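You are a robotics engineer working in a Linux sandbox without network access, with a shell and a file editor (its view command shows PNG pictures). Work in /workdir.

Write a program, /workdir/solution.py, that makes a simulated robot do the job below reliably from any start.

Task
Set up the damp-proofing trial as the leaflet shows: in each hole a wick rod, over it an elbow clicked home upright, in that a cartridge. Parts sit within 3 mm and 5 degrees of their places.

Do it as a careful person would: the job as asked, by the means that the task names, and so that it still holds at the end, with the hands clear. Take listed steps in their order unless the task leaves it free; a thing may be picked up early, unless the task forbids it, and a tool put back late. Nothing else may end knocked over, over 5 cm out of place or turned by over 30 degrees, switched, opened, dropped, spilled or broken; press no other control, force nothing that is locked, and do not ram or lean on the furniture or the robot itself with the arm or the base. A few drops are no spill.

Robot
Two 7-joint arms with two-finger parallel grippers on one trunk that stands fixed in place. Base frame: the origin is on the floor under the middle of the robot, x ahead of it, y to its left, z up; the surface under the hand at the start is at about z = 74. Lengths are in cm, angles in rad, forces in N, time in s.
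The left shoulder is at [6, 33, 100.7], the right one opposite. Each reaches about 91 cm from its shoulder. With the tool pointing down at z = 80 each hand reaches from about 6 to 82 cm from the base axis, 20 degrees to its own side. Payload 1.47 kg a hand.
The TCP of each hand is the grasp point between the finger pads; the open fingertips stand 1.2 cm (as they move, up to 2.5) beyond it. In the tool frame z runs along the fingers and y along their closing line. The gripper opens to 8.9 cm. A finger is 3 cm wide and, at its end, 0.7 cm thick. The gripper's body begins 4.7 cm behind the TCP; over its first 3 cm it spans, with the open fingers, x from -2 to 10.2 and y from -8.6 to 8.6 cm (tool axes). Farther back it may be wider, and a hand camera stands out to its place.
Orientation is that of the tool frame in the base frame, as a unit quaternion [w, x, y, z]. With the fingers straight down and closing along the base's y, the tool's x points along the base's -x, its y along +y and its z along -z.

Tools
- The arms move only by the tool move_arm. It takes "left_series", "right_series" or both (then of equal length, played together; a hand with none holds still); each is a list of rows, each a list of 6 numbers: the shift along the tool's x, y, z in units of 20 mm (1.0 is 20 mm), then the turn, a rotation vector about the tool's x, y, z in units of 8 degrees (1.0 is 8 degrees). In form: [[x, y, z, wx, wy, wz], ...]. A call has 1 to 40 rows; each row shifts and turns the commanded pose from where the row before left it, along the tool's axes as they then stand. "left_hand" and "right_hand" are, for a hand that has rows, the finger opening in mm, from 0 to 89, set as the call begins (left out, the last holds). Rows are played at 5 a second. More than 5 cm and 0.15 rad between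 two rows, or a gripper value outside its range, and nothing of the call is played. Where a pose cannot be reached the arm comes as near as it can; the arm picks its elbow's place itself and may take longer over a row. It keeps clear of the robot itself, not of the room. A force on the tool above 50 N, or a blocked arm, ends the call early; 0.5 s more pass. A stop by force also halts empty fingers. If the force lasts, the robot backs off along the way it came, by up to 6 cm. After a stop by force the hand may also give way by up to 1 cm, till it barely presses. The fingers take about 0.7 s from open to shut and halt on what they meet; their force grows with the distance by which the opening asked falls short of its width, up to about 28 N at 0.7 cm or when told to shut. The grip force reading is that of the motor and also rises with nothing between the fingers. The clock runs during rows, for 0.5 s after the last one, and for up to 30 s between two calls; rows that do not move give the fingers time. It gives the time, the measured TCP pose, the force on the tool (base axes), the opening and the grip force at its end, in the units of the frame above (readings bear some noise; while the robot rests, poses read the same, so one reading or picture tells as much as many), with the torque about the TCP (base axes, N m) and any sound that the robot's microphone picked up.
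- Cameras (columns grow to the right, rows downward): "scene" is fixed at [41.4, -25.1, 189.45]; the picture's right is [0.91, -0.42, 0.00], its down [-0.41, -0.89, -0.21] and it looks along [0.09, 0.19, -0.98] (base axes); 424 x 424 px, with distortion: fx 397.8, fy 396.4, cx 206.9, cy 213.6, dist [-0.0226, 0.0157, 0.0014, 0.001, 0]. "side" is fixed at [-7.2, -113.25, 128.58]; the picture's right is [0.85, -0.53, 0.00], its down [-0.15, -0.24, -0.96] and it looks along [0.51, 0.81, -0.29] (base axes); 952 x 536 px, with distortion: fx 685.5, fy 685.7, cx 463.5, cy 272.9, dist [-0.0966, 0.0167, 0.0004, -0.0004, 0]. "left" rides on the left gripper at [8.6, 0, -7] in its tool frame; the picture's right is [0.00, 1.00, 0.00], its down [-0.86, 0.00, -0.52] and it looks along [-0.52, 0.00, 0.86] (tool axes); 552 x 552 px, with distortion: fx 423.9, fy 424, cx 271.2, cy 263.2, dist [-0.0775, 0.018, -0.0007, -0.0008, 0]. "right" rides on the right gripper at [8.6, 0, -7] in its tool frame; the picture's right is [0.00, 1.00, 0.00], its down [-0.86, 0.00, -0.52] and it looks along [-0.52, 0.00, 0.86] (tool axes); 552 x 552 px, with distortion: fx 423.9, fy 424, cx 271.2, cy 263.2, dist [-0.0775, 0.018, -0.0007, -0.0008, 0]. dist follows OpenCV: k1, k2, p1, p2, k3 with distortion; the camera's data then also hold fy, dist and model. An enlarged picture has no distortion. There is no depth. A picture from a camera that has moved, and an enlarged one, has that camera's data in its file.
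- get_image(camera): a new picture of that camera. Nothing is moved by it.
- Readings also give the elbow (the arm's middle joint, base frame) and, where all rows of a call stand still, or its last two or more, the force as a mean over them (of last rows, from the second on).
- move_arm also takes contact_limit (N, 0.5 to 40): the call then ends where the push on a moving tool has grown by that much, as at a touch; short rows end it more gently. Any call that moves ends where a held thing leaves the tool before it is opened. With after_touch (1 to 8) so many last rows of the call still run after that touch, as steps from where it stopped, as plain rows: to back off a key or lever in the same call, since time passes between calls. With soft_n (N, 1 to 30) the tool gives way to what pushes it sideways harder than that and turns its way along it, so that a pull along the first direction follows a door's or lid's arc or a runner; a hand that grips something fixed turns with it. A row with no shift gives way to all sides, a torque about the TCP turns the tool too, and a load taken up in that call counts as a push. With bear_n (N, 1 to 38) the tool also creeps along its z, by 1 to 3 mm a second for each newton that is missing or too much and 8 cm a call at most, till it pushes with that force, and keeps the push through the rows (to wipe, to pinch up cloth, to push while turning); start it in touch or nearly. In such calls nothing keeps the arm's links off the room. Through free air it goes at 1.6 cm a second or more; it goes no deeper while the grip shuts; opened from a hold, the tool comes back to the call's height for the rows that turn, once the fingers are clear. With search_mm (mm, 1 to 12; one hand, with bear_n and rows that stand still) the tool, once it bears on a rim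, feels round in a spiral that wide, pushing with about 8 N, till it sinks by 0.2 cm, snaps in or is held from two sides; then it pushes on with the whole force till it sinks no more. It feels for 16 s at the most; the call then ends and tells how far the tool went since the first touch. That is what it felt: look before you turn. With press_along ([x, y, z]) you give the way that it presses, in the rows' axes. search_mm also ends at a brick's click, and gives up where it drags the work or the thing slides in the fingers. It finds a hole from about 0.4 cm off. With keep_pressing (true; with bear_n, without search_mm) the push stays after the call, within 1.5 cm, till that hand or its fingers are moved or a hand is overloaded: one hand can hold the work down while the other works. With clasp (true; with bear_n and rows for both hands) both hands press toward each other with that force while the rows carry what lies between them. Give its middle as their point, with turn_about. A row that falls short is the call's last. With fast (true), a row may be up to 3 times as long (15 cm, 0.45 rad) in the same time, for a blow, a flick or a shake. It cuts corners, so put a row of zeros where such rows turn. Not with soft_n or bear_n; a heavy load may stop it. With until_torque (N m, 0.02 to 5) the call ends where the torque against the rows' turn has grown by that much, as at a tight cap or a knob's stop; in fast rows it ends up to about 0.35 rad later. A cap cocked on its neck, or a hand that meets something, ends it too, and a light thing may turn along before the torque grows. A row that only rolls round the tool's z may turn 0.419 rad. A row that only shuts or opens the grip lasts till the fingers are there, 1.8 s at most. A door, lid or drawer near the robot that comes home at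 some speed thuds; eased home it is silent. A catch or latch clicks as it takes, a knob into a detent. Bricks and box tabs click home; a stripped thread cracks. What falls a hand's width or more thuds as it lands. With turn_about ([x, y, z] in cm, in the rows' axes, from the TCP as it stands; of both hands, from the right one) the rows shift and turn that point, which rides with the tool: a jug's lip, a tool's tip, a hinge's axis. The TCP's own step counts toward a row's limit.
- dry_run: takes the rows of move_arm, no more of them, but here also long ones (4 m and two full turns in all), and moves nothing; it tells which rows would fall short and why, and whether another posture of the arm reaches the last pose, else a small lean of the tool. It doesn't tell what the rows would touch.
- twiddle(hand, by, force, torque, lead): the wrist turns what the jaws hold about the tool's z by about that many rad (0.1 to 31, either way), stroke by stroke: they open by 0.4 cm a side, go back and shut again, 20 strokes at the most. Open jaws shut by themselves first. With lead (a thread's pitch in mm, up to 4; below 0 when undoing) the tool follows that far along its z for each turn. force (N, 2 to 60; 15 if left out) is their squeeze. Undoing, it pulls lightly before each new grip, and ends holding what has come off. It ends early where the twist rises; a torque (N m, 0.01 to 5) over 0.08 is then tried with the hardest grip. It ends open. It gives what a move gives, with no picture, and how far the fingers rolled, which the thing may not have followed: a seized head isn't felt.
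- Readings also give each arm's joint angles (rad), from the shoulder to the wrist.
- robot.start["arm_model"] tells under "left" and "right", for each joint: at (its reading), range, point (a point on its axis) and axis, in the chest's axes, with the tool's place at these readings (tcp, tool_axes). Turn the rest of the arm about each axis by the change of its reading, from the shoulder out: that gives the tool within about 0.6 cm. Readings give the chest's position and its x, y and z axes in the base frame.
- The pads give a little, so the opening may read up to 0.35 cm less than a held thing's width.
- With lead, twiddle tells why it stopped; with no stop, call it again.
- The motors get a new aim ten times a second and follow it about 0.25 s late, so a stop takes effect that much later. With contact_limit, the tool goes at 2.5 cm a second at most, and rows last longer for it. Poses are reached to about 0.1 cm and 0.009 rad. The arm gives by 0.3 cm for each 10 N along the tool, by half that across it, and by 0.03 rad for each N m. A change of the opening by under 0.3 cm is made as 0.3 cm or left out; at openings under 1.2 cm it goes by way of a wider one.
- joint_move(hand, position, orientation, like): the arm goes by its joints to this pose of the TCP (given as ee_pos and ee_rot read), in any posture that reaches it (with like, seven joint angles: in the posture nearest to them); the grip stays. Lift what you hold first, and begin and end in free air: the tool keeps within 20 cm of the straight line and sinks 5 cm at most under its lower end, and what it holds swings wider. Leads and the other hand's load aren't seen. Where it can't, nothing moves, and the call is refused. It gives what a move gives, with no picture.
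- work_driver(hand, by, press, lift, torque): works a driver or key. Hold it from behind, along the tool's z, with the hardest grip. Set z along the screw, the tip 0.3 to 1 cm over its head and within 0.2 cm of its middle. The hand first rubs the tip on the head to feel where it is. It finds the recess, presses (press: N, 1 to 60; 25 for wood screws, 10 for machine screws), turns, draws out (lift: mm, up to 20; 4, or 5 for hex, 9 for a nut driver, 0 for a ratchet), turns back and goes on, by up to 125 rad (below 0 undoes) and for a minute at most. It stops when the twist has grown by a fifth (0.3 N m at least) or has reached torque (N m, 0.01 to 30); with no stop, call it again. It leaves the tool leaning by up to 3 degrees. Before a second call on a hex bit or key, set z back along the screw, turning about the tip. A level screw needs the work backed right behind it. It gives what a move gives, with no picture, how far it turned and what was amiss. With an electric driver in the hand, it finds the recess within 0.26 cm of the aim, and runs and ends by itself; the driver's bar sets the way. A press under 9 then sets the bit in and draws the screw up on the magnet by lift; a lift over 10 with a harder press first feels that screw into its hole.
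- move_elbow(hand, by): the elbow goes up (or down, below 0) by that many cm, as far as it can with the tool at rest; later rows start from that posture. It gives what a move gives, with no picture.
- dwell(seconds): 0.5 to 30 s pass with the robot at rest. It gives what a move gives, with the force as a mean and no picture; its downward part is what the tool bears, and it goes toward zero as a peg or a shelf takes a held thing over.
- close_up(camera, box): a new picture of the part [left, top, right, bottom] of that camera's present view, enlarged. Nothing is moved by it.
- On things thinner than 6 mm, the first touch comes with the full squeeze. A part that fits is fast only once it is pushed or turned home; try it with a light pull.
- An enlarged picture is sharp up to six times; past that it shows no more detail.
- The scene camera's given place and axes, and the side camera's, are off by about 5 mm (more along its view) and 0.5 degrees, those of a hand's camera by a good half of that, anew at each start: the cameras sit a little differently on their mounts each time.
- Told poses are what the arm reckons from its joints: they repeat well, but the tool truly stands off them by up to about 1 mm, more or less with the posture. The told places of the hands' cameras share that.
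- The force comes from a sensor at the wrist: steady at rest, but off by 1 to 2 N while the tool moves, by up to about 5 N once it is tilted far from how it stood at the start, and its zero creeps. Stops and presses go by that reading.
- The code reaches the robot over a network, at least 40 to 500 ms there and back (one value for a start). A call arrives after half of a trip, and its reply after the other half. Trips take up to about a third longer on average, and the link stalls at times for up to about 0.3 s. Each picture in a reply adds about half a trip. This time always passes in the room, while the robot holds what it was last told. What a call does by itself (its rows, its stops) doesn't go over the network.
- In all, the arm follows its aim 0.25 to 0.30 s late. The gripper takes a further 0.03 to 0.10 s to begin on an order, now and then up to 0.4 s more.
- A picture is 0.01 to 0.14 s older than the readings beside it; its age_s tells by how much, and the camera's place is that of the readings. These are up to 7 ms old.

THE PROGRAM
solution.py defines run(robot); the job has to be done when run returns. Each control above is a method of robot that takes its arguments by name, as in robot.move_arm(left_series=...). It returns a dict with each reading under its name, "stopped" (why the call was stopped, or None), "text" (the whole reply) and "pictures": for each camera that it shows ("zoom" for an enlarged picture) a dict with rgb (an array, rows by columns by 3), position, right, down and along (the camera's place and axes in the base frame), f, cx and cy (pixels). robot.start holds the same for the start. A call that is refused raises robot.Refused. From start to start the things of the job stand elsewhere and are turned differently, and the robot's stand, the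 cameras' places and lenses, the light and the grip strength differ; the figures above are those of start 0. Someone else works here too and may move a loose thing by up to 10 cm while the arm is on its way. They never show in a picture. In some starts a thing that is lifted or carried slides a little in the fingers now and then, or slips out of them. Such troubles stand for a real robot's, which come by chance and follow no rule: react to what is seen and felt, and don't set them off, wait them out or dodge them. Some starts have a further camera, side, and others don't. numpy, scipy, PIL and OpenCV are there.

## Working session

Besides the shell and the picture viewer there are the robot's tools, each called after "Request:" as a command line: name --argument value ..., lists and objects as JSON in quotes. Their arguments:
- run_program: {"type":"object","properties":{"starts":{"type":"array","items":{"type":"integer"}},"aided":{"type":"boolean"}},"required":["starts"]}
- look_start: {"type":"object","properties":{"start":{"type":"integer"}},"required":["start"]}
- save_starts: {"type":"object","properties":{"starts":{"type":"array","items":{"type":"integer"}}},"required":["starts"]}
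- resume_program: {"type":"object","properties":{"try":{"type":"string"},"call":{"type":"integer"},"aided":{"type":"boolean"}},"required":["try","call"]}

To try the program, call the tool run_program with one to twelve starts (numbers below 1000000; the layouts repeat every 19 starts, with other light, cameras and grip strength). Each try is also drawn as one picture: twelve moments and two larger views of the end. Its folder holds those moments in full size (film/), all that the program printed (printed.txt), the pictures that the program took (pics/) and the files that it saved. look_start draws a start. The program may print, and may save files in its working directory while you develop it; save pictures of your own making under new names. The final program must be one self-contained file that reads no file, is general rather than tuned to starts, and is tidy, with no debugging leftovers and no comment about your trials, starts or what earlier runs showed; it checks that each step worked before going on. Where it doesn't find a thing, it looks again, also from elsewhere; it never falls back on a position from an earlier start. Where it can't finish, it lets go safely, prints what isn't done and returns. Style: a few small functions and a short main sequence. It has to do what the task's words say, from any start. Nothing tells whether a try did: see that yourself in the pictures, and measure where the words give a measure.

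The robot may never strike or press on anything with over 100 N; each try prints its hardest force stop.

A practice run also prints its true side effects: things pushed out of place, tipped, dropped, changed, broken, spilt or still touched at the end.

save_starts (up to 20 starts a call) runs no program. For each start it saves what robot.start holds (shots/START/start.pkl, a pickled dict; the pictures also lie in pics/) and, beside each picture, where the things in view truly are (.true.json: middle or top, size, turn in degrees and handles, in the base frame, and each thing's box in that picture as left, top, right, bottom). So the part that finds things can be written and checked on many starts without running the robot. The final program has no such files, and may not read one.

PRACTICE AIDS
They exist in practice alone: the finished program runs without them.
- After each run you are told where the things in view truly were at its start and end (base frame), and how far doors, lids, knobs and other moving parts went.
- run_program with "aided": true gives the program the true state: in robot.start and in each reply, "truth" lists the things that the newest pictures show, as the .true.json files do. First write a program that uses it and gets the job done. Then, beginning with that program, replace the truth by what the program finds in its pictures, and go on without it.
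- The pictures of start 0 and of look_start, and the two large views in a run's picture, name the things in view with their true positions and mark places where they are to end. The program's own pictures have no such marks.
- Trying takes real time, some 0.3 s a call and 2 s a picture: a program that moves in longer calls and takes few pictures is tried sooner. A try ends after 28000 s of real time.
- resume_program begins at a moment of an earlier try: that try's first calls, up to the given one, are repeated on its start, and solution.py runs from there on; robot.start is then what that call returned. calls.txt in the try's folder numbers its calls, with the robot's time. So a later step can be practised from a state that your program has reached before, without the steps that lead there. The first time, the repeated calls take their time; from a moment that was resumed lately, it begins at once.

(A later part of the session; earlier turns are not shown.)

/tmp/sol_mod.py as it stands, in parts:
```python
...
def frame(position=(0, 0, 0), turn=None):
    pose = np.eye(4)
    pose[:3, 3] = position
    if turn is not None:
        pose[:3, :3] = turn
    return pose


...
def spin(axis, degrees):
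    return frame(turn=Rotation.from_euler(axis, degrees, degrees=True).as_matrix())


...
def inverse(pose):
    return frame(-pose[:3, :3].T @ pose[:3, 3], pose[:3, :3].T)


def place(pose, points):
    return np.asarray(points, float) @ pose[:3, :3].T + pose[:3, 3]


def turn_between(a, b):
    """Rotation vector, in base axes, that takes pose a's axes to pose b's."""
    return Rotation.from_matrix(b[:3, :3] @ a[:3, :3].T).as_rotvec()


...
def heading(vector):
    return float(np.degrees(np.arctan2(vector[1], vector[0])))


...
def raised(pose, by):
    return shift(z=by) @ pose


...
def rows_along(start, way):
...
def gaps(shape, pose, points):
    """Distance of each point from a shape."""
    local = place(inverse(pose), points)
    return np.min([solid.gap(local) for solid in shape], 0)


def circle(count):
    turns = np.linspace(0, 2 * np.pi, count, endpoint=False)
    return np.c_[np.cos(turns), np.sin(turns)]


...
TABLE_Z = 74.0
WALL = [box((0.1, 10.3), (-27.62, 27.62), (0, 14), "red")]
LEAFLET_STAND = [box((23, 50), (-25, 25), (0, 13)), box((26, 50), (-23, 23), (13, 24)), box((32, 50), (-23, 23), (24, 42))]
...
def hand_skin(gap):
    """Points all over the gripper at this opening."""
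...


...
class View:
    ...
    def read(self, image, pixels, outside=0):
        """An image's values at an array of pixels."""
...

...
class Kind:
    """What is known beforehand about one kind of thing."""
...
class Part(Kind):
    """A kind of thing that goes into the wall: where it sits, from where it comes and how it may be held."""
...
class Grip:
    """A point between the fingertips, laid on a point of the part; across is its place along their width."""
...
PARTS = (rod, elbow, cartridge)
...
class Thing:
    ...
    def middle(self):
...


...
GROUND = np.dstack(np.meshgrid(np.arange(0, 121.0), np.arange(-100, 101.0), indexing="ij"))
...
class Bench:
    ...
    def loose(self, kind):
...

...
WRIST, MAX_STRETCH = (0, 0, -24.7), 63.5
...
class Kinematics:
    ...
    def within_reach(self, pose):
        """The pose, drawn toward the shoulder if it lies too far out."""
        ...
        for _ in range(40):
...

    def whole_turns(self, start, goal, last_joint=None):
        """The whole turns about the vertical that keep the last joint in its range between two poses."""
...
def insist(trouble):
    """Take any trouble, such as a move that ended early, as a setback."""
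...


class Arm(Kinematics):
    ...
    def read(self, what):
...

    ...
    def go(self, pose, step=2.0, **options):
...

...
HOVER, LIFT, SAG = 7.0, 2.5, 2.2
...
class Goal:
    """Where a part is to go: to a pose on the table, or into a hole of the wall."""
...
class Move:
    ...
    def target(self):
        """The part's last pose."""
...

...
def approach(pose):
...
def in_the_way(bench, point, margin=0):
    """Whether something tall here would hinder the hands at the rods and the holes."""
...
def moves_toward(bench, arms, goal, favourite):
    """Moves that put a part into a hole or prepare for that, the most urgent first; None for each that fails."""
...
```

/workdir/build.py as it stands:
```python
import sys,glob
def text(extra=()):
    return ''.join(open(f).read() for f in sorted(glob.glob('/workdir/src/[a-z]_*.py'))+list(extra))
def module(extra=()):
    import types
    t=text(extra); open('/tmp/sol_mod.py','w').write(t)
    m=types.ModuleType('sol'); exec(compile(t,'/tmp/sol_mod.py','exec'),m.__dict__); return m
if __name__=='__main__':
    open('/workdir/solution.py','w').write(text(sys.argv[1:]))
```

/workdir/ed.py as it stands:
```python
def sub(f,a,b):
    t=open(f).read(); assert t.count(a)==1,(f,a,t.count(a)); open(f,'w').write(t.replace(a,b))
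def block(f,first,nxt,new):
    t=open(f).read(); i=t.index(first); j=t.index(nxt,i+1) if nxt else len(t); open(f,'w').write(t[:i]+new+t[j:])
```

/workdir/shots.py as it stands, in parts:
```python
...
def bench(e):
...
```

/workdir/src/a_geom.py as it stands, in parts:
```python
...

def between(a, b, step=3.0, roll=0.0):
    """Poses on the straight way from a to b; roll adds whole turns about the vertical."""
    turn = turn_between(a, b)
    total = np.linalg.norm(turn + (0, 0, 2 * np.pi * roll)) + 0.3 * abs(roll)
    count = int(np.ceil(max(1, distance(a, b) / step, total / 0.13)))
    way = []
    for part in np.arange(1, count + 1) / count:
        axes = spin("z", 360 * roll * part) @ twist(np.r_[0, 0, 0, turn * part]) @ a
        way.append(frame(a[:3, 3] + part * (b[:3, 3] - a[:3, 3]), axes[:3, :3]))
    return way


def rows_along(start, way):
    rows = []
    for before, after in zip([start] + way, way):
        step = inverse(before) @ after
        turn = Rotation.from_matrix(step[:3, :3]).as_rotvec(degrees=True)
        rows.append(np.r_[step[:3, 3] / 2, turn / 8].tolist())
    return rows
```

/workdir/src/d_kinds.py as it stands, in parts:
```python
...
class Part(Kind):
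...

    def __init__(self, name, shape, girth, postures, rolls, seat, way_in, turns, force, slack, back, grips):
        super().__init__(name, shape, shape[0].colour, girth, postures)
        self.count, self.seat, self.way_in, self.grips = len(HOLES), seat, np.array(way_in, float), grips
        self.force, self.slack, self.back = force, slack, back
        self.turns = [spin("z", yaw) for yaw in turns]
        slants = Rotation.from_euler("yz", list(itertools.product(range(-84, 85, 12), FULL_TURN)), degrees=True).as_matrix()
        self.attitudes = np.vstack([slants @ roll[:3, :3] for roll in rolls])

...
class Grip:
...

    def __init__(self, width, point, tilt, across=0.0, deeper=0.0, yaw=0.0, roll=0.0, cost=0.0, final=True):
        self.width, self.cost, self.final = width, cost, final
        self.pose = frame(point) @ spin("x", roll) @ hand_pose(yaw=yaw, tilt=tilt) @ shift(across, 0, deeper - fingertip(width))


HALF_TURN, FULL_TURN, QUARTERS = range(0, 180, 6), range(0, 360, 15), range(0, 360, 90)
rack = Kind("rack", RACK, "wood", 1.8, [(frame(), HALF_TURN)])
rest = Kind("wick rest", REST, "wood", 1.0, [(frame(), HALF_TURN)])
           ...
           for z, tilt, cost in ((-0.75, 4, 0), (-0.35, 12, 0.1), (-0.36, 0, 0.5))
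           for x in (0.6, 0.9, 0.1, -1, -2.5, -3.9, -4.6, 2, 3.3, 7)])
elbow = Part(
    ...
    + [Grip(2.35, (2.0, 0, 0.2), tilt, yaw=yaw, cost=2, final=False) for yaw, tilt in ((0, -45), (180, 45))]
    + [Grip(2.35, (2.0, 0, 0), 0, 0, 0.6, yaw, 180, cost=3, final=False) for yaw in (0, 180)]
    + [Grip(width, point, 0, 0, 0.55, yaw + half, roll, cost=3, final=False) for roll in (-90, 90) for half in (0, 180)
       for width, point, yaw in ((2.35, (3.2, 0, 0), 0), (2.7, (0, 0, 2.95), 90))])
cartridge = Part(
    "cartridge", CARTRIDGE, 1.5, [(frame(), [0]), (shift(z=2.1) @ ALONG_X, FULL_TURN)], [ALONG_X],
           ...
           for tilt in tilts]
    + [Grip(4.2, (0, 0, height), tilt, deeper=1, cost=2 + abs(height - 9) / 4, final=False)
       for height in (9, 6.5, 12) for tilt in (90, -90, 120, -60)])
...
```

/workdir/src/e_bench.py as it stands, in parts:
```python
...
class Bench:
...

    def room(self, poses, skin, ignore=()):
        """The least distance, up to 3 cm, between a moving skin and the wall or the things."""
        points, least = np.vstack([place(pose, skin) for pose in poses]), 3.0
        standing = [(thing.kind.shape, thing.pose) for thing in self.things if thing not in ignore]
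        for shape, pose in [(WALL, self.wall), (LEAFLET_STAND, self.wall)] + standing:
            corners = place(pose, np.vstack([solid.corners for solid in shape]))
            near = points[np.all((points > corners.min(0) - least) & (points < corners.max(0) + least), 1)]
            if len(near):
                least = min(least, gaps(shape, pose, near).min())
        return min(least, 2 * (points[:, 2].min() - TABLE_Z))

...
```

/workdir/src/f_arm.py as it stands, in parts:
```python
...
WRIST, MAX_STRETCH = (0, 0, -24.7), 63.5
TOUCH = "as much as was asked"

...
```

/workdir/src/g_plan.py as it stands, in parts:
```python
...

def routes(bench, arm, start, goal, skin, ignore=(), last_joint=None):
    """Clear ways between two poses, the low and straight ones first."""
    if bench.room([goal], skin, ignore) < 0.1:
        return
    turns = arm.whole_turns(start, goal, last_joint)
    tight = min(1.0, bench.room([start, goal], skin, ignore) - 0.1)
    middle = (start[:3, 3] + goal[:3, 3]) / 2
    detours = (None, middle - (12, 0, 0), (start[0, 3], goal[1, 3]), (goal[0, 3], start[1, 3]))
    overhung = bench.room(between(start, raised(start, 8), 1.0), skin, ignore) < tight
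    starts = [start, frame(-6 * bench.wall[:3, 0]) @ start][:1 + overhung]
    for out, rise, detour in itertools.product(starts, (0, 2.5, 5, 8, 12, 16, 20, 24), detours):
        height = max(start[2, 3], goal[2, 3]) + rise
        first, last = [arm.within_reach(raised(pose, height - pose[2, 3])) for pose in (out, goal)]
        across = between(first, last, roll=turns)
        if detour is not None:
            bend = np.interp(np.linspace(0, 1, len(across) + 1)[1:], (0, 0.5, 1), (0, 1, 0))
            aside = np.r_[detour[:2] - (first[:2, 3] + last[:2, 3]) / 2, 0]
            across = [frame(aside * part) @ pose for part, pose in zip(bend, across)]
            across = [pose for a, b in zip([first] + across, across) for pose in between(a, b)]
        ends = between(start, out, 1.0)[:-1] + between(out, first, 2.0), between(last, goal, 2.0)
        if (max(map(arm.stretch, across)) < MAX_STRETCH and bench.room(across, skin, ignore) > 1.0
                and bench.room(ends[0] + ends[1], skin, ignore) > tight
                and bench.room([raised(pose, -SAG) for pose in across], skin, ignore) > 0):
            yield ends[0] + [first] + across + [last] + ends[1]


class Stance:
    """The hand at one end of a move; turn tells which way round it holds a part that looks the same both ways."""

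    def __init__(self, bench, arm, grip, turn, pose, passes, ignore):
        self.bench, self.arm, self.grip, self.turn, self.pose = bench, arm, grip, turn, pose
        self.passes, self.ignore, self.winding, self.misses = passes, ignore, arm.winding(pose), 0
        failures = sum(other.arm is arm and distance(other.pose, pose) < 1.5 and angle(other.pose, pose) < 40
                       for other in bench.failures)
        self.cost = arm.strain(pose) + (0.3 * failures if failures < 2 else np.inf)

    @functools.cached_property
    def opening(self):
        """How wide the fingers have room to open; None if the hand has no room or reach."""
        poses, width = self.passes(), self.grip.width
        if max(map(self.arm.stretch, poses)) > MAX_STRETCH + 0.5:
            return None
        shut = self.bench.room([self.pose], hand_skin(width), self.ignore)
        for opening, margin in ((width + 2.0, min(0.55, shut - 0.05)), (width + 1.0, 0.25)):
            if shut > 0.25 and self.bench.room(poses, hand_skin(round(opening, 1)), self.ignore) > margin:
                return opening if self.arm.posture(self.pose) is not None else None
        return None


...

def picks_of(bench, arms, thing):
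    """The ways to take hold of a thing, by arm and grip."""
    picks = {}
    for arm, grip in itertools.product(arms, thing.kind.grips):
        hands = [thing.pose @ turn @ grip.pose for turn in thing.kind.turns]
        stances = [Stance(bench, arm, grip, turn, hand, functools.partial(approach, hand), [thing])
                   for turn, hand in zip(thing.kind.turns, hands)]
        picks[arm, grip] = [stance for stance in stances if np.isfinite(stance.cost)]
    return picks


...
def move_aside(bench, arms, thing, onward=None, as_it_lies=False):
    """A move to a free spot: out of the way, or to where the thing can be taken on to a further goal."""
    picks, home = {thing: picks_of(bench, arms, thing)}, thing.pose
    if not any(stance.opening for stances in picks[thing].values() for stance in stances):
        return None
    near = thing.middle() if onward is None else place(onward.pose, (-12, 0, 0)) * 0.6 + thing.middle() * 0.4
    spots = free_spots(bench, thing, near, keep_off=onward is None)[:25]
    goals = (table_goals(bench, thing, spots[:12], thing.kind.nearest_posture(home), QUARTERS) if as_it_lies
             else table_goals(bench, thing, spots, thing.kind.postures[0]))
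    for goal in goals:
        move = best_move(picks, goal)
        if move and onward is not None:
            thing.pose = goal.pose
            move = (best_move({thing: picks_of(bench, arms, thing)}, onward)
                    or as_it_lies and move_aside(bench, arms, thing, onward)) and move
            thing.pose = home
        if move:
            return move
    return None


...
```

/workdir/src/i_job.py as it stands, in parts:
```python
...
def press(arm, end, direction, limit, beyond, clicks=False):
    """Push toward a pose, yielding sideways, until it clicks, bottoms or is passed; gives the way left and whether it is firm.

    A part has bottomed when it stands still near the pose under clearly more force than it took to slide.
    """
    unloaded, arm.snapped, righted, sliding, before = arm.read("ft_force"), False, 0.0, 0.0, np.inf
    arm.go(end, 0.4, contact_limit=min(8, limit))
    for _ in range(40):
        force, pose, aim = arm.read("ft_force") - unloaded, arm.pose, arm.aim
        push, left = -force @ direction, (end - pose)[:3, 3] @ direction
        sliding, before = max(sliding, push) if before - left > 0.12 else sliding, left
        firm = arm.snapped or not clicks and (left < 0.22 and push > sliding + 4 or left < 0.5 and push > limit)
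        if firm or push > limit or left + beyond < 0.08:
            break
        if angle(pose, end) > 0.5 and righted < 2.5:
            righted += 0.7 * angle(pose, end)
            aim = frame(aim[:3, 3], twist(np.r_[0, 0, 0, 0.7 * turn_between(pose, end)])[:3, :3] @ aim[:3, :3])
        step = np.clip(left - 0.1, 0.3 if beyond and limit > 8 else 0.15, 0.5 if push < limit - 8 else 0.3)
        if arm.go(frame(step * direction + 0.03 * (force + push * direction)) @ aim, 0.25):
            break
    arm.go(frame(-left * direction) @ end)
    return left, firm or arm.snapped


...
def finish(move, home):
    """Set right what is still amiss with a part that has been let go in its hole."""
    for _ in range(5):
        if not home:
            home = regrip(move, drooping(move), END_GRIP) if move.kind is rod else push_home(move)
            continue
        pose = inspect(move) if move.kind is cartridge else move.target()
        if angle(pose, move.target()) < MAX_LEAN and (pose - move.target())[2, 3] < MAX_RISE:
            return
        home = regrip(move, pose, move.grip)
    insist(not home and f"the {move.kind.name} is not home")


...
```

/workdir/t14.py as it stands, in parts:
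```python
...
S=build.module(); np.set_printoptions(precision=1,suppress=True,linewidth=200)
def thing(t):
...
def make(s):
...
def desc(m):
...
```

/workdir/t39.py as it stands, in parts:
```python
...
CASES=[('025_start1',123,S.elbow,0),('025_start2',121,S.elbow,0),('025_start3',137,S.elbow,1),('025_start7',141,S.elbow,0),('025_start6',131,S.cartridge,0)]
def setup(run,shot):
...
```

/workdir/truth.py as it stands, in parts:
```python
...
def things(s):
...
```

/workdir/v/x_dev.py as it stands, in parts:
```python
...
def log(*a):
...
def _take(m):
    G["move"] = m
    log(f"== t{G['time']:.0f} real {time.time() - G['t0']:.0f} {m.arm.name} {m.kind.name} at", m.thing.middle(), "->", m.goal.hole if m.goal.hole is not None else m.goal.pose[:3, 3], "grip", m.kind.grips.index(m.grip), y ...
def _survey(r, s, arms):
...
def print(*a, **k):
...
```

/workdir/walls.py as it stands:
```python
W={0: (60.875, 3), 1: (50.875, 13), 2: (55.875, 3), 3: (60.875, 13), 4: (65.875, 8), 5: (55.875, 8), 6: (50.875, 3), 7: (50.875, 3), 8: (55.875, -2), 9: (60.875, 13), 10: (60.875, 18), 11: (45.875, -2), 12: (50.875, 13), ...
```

```bash
cd /workdir; cat > t41.py <<'E'
import glob,re,numpy as np
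from walls import W
n=0;picks=0
for f in sorted(glob.glob('runs/01[6-9]*/log.txt')+glob.glob('runs/02[015-9]*/log.txt')+glob.glob('runs/0[3-9]*/log.txt')):
    L=open(f).read().split('\n'); s=int(f.split('start')[1].split('/')[0]); n+=1; k=0
    for i,l in enumerate(L):
        if l.startswith('== '): head=l; k+=1; hi=i; picks+=1
        m=re.match(r'  #\d+ t(\d+) ([lr]) (\w+) \[(.*?)\].* g ([\d.]+)',l)
        if m and 'left the tool' in l and not any('left the tool' in x or 'DROP' in x for x in L[hi:i]):
            g=[re.match(r'  #\d+ t(\d+) ([lr]) (\w+) \[(.*?)\].* g ([\d.]+)',x) for x in L[hi:i]]; g=[x for x in g if x]
            shut=[j for j in range(1,len(g)) if float(g[j][5])<float(g[j-1][5])-0.7 and g[j][3]=='3']
            j=shut[-1] if shut else 0; p0=np.array(g[j][4].split(),float); p=np.array(m[4].split(),float)
            print(f[5:-8],k,re.search(r'(left|right) (.*?) at',head)[2],'dt',int(m[1])-int(g[j][1]),'call',len(g)-j,'moved',(p-p0).round(0),'wallframe',(p-(*W[s%19],74)).round(0),re.search(r'row \d+',l)[0],'of',m[3])
print(n,picks)
E
python3 t41.py
```

```text
017_start1 17 cartridge dt 4 call 2 moved [-2. -0. 12.] wallframe [ 16. -34.  25.] row 7 of 25
017_start4 4 wick rod dt 1 call 1 moved [ 1. -0.  0.] wallframe [-9. 20.  8.] row 4 of 8
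017_start8 2 wick rod dt 0 call 1 moved [ 1. -0.  0.] wallframe [-9. 20.  8.] row 3 of 8
018_start4 3 cartridge dt 4 call 2 moved [ 0.  7. 11.] wallframe [-6.  0. 23.] row 8 of 35
019_start15 13 elbow dt 11 call 3 moved [  2. -32.   6.] wallframe [-11.  10.   8.] row 1 of 15
019_start3 1 cartridge dt 5 call 2 moved [  9. -21.   4.] wallframe [ -5. -48.  17.] row 14 of 14
019_start7 18 cartridge dt 5 call 2 moved [-14.   0.  14.] wallframe [ 14. -31.  27.] row 13 of 27
019_start7 19 cartridge dt 4 call 2 moved [ 0.  0. 10.] wallframe [ 19. -31.  23.] row 5 of 22
020_start1 1 cartridge dt 3 call 2 moved [-0.  0.  9.] wallframe [ -6. -24.  22.] row 4 of 25
020_start1 2 cartridge dt 7 call 2 moved [  8. -24.  19.] wallframe [  2. -48.  32.] row 20 of 28
021_start17 7 wick rod dt 4 call 2 moved [  8. -10.   5.] wallframe [-9. -0.  9.] row 10 of 10
021_start3 2 cartridge dt 4 call 2 moved [ 6. -9.  5.] wallframe [ -2. -34.  18.] row 8 of 11
021_start3 12 wick rod dt 29 call 18 moved [  9. -27.   7.] wallframe [ -5. -16.  10.] row 3 of 3
021_start3 14 wick rod dt 3 call 2 moved [-2.  0.  1.] wallframe [ -9. -20.   9.] row 5 of 5
021_start3 26 elbow dt 6 call 2 moved [ 5. -5.  6.] wallframe [-16.  18.   9.] row 21 of 40
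021_start7 9 elbow dt 6 call 2 moved [ 1. 14.  8.] wallframe [-9. 39. 13.] row 10 of 10
021_start8 20 elbow dt 2 call 1 moved [-0.  0.  3.] wallframe [-20.  32.   5.] row 5 of 5
021_start8 25 cartridge dt 3 call 2 moved [-0.  0. 10.] wallframe [-20. -46.  23.] row 4 of 14
025_start1 2 cartridge dt 4 call 2 moved [-0.  0.  9.] wallframe [ -6. -12.  22.] row 4 of 31
025_start3 14 elbow dt 8 call 2 moved [ -9. -15.   8.] wallframe [-19.  31.  11.] row 27 of 40
025_start3 23 cartridge dt 5 call 2 moved [-5. 10. 16.] wallframe [ 12. -23.  29.] row 13 of 28
025_start7 20 elbow dt 10 call 4 moved [ 7. -6.  6.] wallframe [ -4. -20.   9.] row 11 of 16
53 1008
```

```bash
cd /workdir; for f in runs/02[015]_start*/log.txt; do grep -E "^== |^> DROP|left the tool|^> locate cartridge" $f | grep -v -E "^(P|!)" | awk -v f=${f:5:11} '/^== /{c=($0~/cartridge/); h=$0; next} c&&(/DROP/||/left the tool/){d=$0; sub(/.*(DROP at|t[0-9]+ [lr] [0-9]+) /,"",d); sub(/\].*/,"]",d); pend=1; nat=($0~/left the/)?"N":"f"; getline n; if(n~/^> locate/){sub(/.* true /,"",n); sub(/ ft.*/,"",n); sub(/yaw [-0-9.]+/,"",n)} else {c=(n~/cartridge/); n="-"}; print f, nat, d, "->", n}'; done | sed -E 's/ +/ /g' | cut -c1-100
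```

```text
020_start1/ N [ 44.85 -10.96 96.17] -> -
020_start1/ N [ 53.12 -35.06 105.52] -> -
020_start11 f [ 60.06 -21.92 103.16] -> -
020_start3/ f [ 78.43 -20.72 95.25] -> -
020_start8/ f [48.71 21.52 94.45] -> -
020_start9/ f [ 47.26 -25.09 100.37] -> -
021_start1/ f [ 45.79 -13.66 105.47] -> [45.8, -13.6, 81.2] tilt 0
021_start1/ f [ 45.91 -13.59 98.32] -> [45.9, -13.6, 81.2] tilt 0
021_start1/ f [ 42.62 21.82 100.64] -> [42.6, 21.6, 81.2] tilt 0
021_start17 f [ 58.04 -25.41 91.94] -> -
021_start17 f [ 55.88 -6.29 102.79] -> [56.4, -6.1, 81.2] tilt 0
021_start3/ N [ 59.01 -20.83 91.96] -> -
021_start3/ f [ 55.34 -21.07 94.44] -> > locate cartridge 3 shot 30 patch [29.35 -3.11 77. ] None
021_start3/ f [ 49.04 -18.51 100.6 ] -> [48.9, -18.5, 81.2] tilt 0
021_start6/ f [ 42.38 -23.97 91.96] -> [42.4, -23.9, 81.2] tilt 0
021_start6/ f [ 42.73 -47.06 91.97] -> [42.8, -47.0, 81.2] tilt 0
021_start6/ f [ 52.58 9.27 105.65] -> [66.8, 7.2, 76.1] tilt 90
021_start7/ f [ 39.62 -22.47 92. ] -> [39.6, -22.4, 81.2] tilt 0
021_start7/ f [ 39.14 -36.05 91.97] -> -
021_start7/ f [ 64.49 -3.25 105.6 ] -> [65.0, -3.5, 81.2] tilt 0
021_start8/ f [ 72.45 -30.35 94.79] -> [72.6, -30.5, 81.3] tilt 0
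021_start8/ N [ 35.4 -47.53 96.55] -> -
021_start8/ f [ 50.03 -37.99 100.6 ] -> > locate cartridge 3 shot 120 patch [ 25.79 -55.66 77. ] Non
025_start1/ N [44.61 1.13 95.73] -> [44.5, 1.1, 81.2] tilt 0
025_start1/ f [ 31.75 -11.82 100.68] -> [31.9, -11.9, 81.2] tilt 0
025_start1/ f [ 44.63 -21.78 100.62] -> [44.8, -22.2, 81.6] tilt 0
025_start1/ f [ 45.34 4.32 100.63] -> > locate cartridge 3 shot 152 patch [33.74 16.92 77. ] None
025_start10 f [48.88 -2.27 91.68] -> [49.5, -1.9, 81.2] tilt 0
025_start10 f [ 65.15 -27.65 91.97] -> [65.1, -27.6, 81.2] tilt 0
025_start10 f [ 75.26 -12.34 100.46] -> [75.8, -12.2, 81.2] tilt 0
025_start13 f [ 42.62 45.28 100.69] -> [42.8, 45.5, 81.2] tilt 0
025_start13 f [ 42.62 42.87 100.78] -> [42.5, 42.9, 81.2] tilt 0
025_start13 f [ 61.92 -17.72 93.16] -> [62.3, -17.7, 81.2] tilt 0
025_start17 f [ 58.02 -25.45 91.92] -> -
025_start17 f [ 67.99 -26.23 91.91] -> -
025_start17 f [ 55.78 -0.72 100.37] -> -
025_start2/ f [68.13 -9.14 98.55] -> [68.4, -9.3, 81.2] tilt 0
025_start2/ f [ 46.22 -40.98 94.95] -> [46.3, -41.0, 81.2] tilt 0
025_start2/ f [ 46.52 -27.47 100.36] -> [46.4, -27.6, 81.3] tilt 0
025_start3/ f [ 67.21 -34.9 91.95] -> [67.2, -34.9, 81.2] tilt 0
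025_start3/ f [55.08 6.57 96.35] -> [55.7, 6.8, 81.3] tilt 0
025_start3/ f [55.44 6.11 92.79] -> [55.8, 6.7, 81.2] tilt 0
025_start3/ N [ 73.06 -10.44 103. ] -> [78.7, -5.5, 76.1] tilt 90
025_start6/ f [ 57.63 -1.51 105.66] -> [67.7, -6.4, 76.1] tilt 90
025_start6/ f [ 45.5 -15.55 100.71] -> -
025_start7/ f [ 47.59 -46.48 91.94] -> [47.5, -46.3, 81.2] tilt 0
```

```bash
cd /workdir; cat > /tmp/e4.py <<'E'
import sys; sys.path.insert(0,'/workdir')
from ed import sub, block
G,D,Bn,A,P,M,J,V=[f'/workdir/src/{n}.py' for n in('a_geom','d_kinds','e_bench','f_arm','g_plan','h_moves','i_job','c_view')]
block(G,'def between(','def rows_along(','''def dotted(corners, step, least=1):
    """Evenly spaced points along a line with corners, without the first."""
    lengths = np.cumsum(np.r_[0, np.linalg.norm(np.diff(corners, axis=0), axis=1)])
    marks = np.linspace(0, lengths[-1], int(np.ceil(max(1, least, lengths[-1] / step))) + 1)[1:]
    return np.transpose([np.interp(marks, lengths, values) for values in np.transpose(corners)])


def between(a, b, step=3.0, roll=0.0, bends=()):
    """Poses on the way from a to b, straight but for its bends; roll adds whole turns about the vertical."""
    turn = turn_between(a, b)
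    total = np.linalg.norm(turn + (0, 0, 2 * np.pi * roll)) + 0.3 * abs(roll)
    points = dotted([a[:3, 3], *bends, b[:3, 3]], step, total / 0.13)
    parts = np.arange(1, len(points) + 1) / len(points)
    turns = Rotation.from_rotvec(np.outer(parts, (0, 0, 2 * np.pi * roll))) * Rotation.from_rotvec(np.outer(parts, turn))
    return [frame(point, axes @ a[:3, :3]) for point, axes in zip(points, turns.as_matrix())]


''')

# ---- kinds
sub(D,'back, grips):','back, grips, pinches):')
sub(D,'''        self.force, self.slack, self.back = force, slack, back
''','''        self.force, self.slack, self.back, self.pinches = force, slack, back, pinches
''')
sub(D,'yaw=0.0, roll=0.0, cost=0.0','yaw=0.0, axes=None, cost=0.0')
sub(D,'frame(point) @ spin("x", roll) @ hand_pose','frame(point, axes) @ hand_pose')
sub(D,'''rack = Kind(''','''ROUND_X, ROUND_Z = np.c_[np.zeros(24), circle(24)], np.c_[circle(24), np.zeros(24)]
FLAT_Y, FLAT_Z = ROUND_X[::12], ROUND_X[6::12]
rack = Kind(''')
sub(D,'''           for x in (0.6, 0.9, 0.1, -1, -2.5, -3.9, -4.6, 2, 3.3, 7)])''','''           for x in (0.6, 0.9, 0.1, -1, -2.5, -3.9)],
    pinches=[(1.2, (x, 0, 0), ROUND_X) for x in (0, -2, 2, -3.5, 3.5, -5, 5)])''')
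block(D,'''
    + [Grip(2.35, (2.0, 0, 0), 0, 0, 0.6, yaw, 180''','cartridge = Part(',''',
    pinches=[(2.35, (x, y, z), closings) for x in (2.2, 3.2, 4.2) for aside in (-0.9, 0, 0.9)
             for y, z, closings in ((0, aside, FLAT_Y), (aside, 0, FLAT_Z))]
    + [(2.7, (0, 0, 2.2), ROUND_Z), (2.7, (0, 0, 3.4), ROUND_Z), (2.0, (5.4, 0, 0), ROUND_X)])
''')
block(D,'''    + [Grip(4.2, (0, 0, height), tilt, deeper=1, cost=2 +''','END_GRIP','''    + [Grip(4.2, (0, 0, 9), -60, deeper=1, cost=2, final=False)],
    pinches=[(4.2, (0, 0, height), ROUND_Z) for height in (6, 9, 11, 13.5)])
''')

# ---- bench
sub(Bn,'''        standing = [(thing.kind.shape, thing.pose) for thing in self.things if thing not in ignore]
        for shape, pose in [(WALL, self.wall), (LEAFLET_STAND, self.wall)] + standing:
''','''        for shape, pose in self.obstacles(ignore):
''')
sub(Bn,'''    def room(self''','''    def obstacles(self, ignore):
        standing = [(thing.kind.shape, thing.pose) for thing in self.things if thing not in ignore]
        return standing + [(WALL, self.wall), (LEAFLET_STAND, self.wall)]

    def clutter(self, ignore):
        """A map over GROUND of the height of what a falling part would strike; beyond the table it counts as high."""
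        heights = np.full(GROUND.shape[:2], 15, np.float32)
        solids = [place(pose, solid.corners) for shape, pose in self.obstacles(ignore) for solid in shape]
        for corners in [np.insert(self.table[:, 0], 2, TABLE_Z, 1)] + solids:
            outline = cv2.convexHull(np.round(corners[:, :2] - GROUND[0, 0]).astype(np.int32)[:, ::-1].copy())
            cv2.fillConvexPoly(heights, outline, float(min(15, corners[:, 2].max() - TABLE_Z)))
        return cv2.dilate(heights, np.ones((7, 7)))

    def room(self''')

# ---- planning
block(P,'def routes(','class Stance:','''def crossings(bench, start, goal, ignore):
    """Ways over the table as their costs and bends; short ones over the bare top cost least."""
    (x0, y0, _), (x1, y1, _) = place(inverse(bench.wall), [start[:3, 3], goal[:3, 3]])
    end, clutter, rated = np.copysign(36, y0), bench.clutter(ignore), []
    ways = [[], [((x0 + x1) / 2 - 12, (y0 + y1) / 2)], [(x0, y1)], [(x1, y0)]]
    for lane in (-10, -15, -21):
        ways += [[(lane, y1)], [(lane, y0), (lane, y1)], [(x0, end), (lane, end), (lane, y1)]]
    for way in ways:
        corners = place(bench.wall, [(x, y, 0) for x, y in [(x0, y0), *way, (x1, y1)]])[:, :2]
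        heights = ndimage.map_coordinates(clutter, (dotted(corners, 1.0) - GROUND[0, 0]).T, order=0)
        rated.append((np.sum(0.1 + 0.06 * heights), corners[1:-1]))
    return rated[:2] + sorted(rated[2:], key=lambda pair: pair[0])[:4]


def routes(bench, arm, start, goal, skin, ignore=(), last_joint=None):
    """Clear ways between two poses, the low, short and safe ones first."""
    if bench.room([goal], skin, ignore) < 0.1:
        return
    turns = arm.whole_turns(start, goal, last_joint)
    tight = min(1.0, bench.room([start, goal], skin, ignore) - 0.1)
    overhung = bench.room(between(start, raised(start, 8), 1.0), skin, ignore) < tight
    options = itertools.product((0, 2.5, 5, 8, 12, 16, 20, 24), crossings(bench, start, goal, ignore))
    options = sorted(options, key=lambda option: option[0] + option[1][0])
    for out, (rise, (_, bends)) in itertools.product([start, frame(-6 * bench.wall[:3, 0]) @ start][:1 + overhung], options):
        height = max(start[2, 3], goal[2, 3]) + rise
        first, last = [arm.within_reach(raised(pose, height - pose[2, 3])) for pose in (out, goal)]
        across = between(first, last, roll=turns, bends=[(*bend, height) for bend in bends])
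        ends = between(start, out, 1.0)[:-1] + between(out, first, 2.0), between(last, goal, 2.0)
        if (max(map(arm.stretch, across)) < MAX_STRETCH and bench.room(across, skin, ignore) > 1.0
                and bench.room(ends[0] + ends[1], skin, ignore) > tight
                and bench.room([raised(pose, -SAG) for pose in across], skin, ignore) > 0):
            yield ends[0] + [first] + across + [last] + ends[1]


''')
sub(P,'''(width + 1.0, 0.25)):''','''(width + 1.0, 0.25), (width + 0.7, 0.1)):''')
block(P,'def picks_of(','        hands = [thing.pose','''def rescue_grips(bench, arms, thing):
    """Grips that suit the way a part lies, the best first; they only serve to lift it clear."""
    kind, grips = thing.kind, []
    for width, point, closings in kind.pinches:
        level = [closing for closing in closings @ thing.pose[:3, :3].T if abs(closing[2]) < 0.4]
        for closing, tilt, across in itertools.product(level, (0, -20, 20, -38, 38, -55, 55), (0, -1.2, 1.2)):
            axes = inverse(thing.pose) @ spin("z", heading(closing) - 90) @ spin("x", np.degrees(np.arcsin(closing[2])))
            grip = Grip(width, point, tilt, across, 0.15 + width / 6, axes=axes[:3, :3], final=False)
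            hand, opened = thing.pose @ grip.pose, hand_skin(round(width + 0.7, 1))
            strain = min(arm.strain(hand) for arm in arms)
            room = bench.room(approach(hand)[:3], opened, [thing]) if np.isfinite(strain) else 0
            if room > 0.1 and gaps(kind.shape, frame(), place(grip.pose, opened)).min() > 0.25:
                grip.cost = abs(across) / 4 + np.linalg.norm(point - kind.middle) / 4 + 3 * max(0, 0.8 - room)
                grips.append((grip.cost + strain, grip))
    return [grip for _, grip in sorted(grips, key=lambda pair: pair[0])[:24]]


def picks_of(bench, arms, thing, grips=None):
    """The ways to take hold of a thing, by arm and grip."""
    picks = {}
    for arm, grip in itertools.product(arms, thing.kind.grips if grips is None else grips):
''')
sub(P,'''    picks, home = {thing: picks_of(bench, arms, thing)}, thing.pose
''','''    grips = rescue_grips(bench, arms, thing) if as_it_lies else None
    picks, home = {thing: picks_of(bench, arms, thing, grips)}, thing.pose
''')

# ---- job
sub(J,'''    arm.go(end, 0.4, contact_limit=min(8, limit))
    for _ in range(40):
''','''    stop = arm.go(end, 0.4, contact_limit=min(8, limit))
    insist(stop and LOST in stop and stop)
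    for _ in range(40):
''')
sub(A,'''TOUCH = "as much as was asked"''','''TOUCH, LOST = "as much as was asked", "left the tool"''')
E
python3 /tmp/e4.py; cat > t42.py <<'E'
from t39 import *
import time,t14
for run,shot,k,hole in CASES:
    sh,b,arms=setup(run,shot); t0=time.time()
    m=next(filter(None,S.moves_toward(b,arms,S.Goal(b,k,hole=hole),None)),None)
    print(run,f'{time.time()-t0:.0f}s',m and (t14.desc(m),m.grip.width,m.pick.opening,round(m.cost,1),S.inverse(m.held)[:3,3]))
E
python3 t42.py; timeout 400 python3 t14.py 0 3 4 | cut -c1-330
```

```text
025_start1 3s ('Re[35, 0][y-2t19>y0t26]', 2.35, 4.35, np.float64(3.7), array([ 2.5,  3.1, -0. ]))
025_start2 3s ('Le[40, -14][y142t-38>y180t-38]', 2.35, 3.35, np.float64(3.8), array([ 3. ,  3.1, -0. ]))
025_start3 3s ('Le[47, 55][y-91t45>y-0t-45]s60', 2.35, 3.05, np.float64(5.3), array([3.7, 0. , 1.9]))
025_start7 5s ('Re[37, -17][y-23t20>y-15t20]', 2.7, 3.7, np.float64(1.7), array([-0.6,  0.2,  3.9]))
025_start6 2s None
0 4s 19 Rc[61, -45][y60t0>y30t0] Lc[75, 37][y135t-15>y-180t-15] Lw4 Lw3 Lw2 Lw1 Rw0 Le[51, 31][y108t0>y90t0] Le4 Le3 Le2 Le1 Le[43, 25][y96t0>y120t0] Re0s61 Lc4[y-180t-15>y165t-15] Rc3[y-180t-15>y-135t-15] Rc2[y45t0>y90t0] Rc1[y75t0>y120t0] Rc0[y75t0>y105t0]
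3 4s 19 Rc[57, -35][y105t0>y75t0] Rc[69, -35][y105t0>y75t0] Rc[79, -21][y-135t-15>y-165t-15]s60 Lw4@ Lw3 Lw2 Lw1 Lw0 Le4 Le3 Le2@ Le1@ Le[45, 23][y-76t45>y-90t45] Le0 Lc4[y120t-33>y-180t-33] Rc3[y-180t-33>y-135t-33] Rc2[y-105t-15>y-135t-15] Rc1[y75t0>y120t0] Rc0[y75t0>y105t0]
4 4s 20 Rc[68, -44][y75t0>y45t0] Rc[84, -26][y-165t-33>y-180t-33] Lc[80, 42][y135t-33>y165t-33] Lw4 Lw3 Lw2 Lw1 Rw0 Le[54, 30][y-143t0>y-180t0] Le4 Le3 Le2 Le1 Le[50, -8][y-158t0>y-150t0] Re0 Lc4[y-165t-33>y-180t-33] Rc3[y-180t-33>y-135t-33] Rc2[y165t-15>y-150t-15] Rc1[y-150t-15>y-105t-15] Rc0[y-180t-33>y-165t-33]
```

```bash
cd /workdir; cat > t43.py <<'E'
from t14 import *
rng=np.random.default_rng(int(sys.argv[1])); kinds=[S.PARTS[int(c)] for c in sys.argv[2]]; N=int(sys.argv[3]); T0=time.time(); res=[]
for n in range(N):
    if time.time()-T0>520: break
    s=int(rng.integers(19)); b,arms=make(s); kind=kinds[n%len(kinds)]; hole=int(rng.integers(5))
    for t in b.loose(S.cartridge):
        if S.in_the_way(b,t.middle()) and kind is not S.cartridge: b.things.remove(t)
    for k in S.PARTS[:S.PARTS.index(kind)+1]:
        for h,t in zip((4,3,2,1,0),b.loose(k)):
            if k is kind and h<=hole: b.things.remove(t)
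            else: t.pose=S.Goal(b,k,hole=h).pose; t.hole=h
    # the others go in first; the dropped one is wanted for hole 0
    for h in range(1,hole+1):
        t=S.Thing(kind,S.Goal(b,kind,hole=h).pose); t.hole=h; b.things.append(t)
    while True:
        pi=int(rng.integers(len(kind.postures))); pi=0 if kind is S.rod else pi
        yaw=rng.normal(0,20) if rng.random()<0.6 and not(kind is S.cartridge) else rng.uniform(0,360)
        p=np.array([rng.uniform(-12,0),-20+10*hole+rng.normal(0,3),0])
        R=S.spin('z',yaw)@kind.postures[pi]; P=S.frame((S.place(b.wall,p)-R[:3,:3]@kind.middle)*(1,1,0))@R
        if b.room([S.raised(P,0.05)],kind.skin)>0.0: break
    t=S.Thing(kind,P); b.things.append(t); t0=time.time(); out=[]
    for _ in range(6):
        m=next(filter(None,S.moves_toward(b,arms,S.Goal(b,kind,hole=0),None)),None)
        if m is None: out.append('FAIL'); break
        out.append(desc(m)); m.thing.pose=m.target(); m.thing.hole=m.goal.hole
        if m.goal.hole is not None: break
    res.append((kind.name,out[-1]=='FAIL' or len(out)>5,len(out)))
    if res[-1][1] or time.time()-t0>25: print(s,kind.name,'hole',hole,'post',pi,'at',p[:2],'yaw',round(yaw),f'{time.time()-t0:.0f}s',' '.join(out)[-90:],flush=True)
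for k in kinds: r=[x for x in res if x[0]==k.name]; print(k.name,len(r),'fail',sum(x[1] for x in r),'moves',np.bincount([x[2] for x in r]))
E
(OMP_NUM_THREADS=1 python3 t43.py 1 1 70 > /tmp/a.txt 2>&1 &); OMP_NUM_THREADS=1 python3 t43.py 2 02 70; sleep 5; cat /tmp/a.txt
```

```text
5 cartridge hole 2 post 0 at [-3.7 -5.2] yaw 170 17s FAIL
11 cartridge hole 3 post 1 at [-5.1 11.4] yaw 270 4s FAIL
9 wick rod hole 0 post 0 at [ -3.7 -18.9] yaw 82 5s Rc[71, -35][y75t0>y60t0] FAIL
1 cartridge hole 2 post 1 at [-4.2 -3. ] yaw 106 4s FAIL
14 wick rod hole 0 post 0 at [ -4.1 -23. ] yaw 277 2s FAIL
13 wick rod hole 1 post 0 at [ -1.4 -11.8] yaw 269 3s FAIL
5 cartridge hole 2 post 0 at [-5.2 -4.2] yaw 243 18s FAIL
10 wick rod hole 0 post 0 at [ -3.  -21.7] yaw 297 2s FAIL
6 wick rod hole 0 post 0 at [ -2.8 -21.1] yaw 257 6s Rc[55, -45][y90t0>y75t0] FAIL
7 wick rod hole 2 post 0 at [-3.2 -1.5] yaw 102 3s FAIL
5 cartridge hole 4 post 1 at [-3.4 16. ] yaw 79 3s FAIL
14 cartridge hole 4 post 1 at [-4.3 18.5] yaw 277 4s FAIL
5 wick rod hole 4 post 0 at [-7.  21.9] yaw 347 49s Le[60, 60] Le[72, 48][y75t0>y90t0] Lw[44, -4][y167t-55>y-180t-55] Rw0
wick rod 35 fail 6 moves [ 0 25  9  0  1]
cartridge 35 fail 6 moves [ 0 28  7]
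elbow 70 fail 0 moves [ 0  5 64  1]
```

```bash
cd /workdir; sed -i 's/"grip", m.kind.grips.index(m.grip)/"grip", m.kind.grips.index(m.grip) if m.grip in m.kind.grips else "rescue"/' v/x_dev.py; python3 build.py v/x_dev.py v/x_drop.py && python3 -c "import solution" && rm -f log.txt
```

```text
(no output)
```

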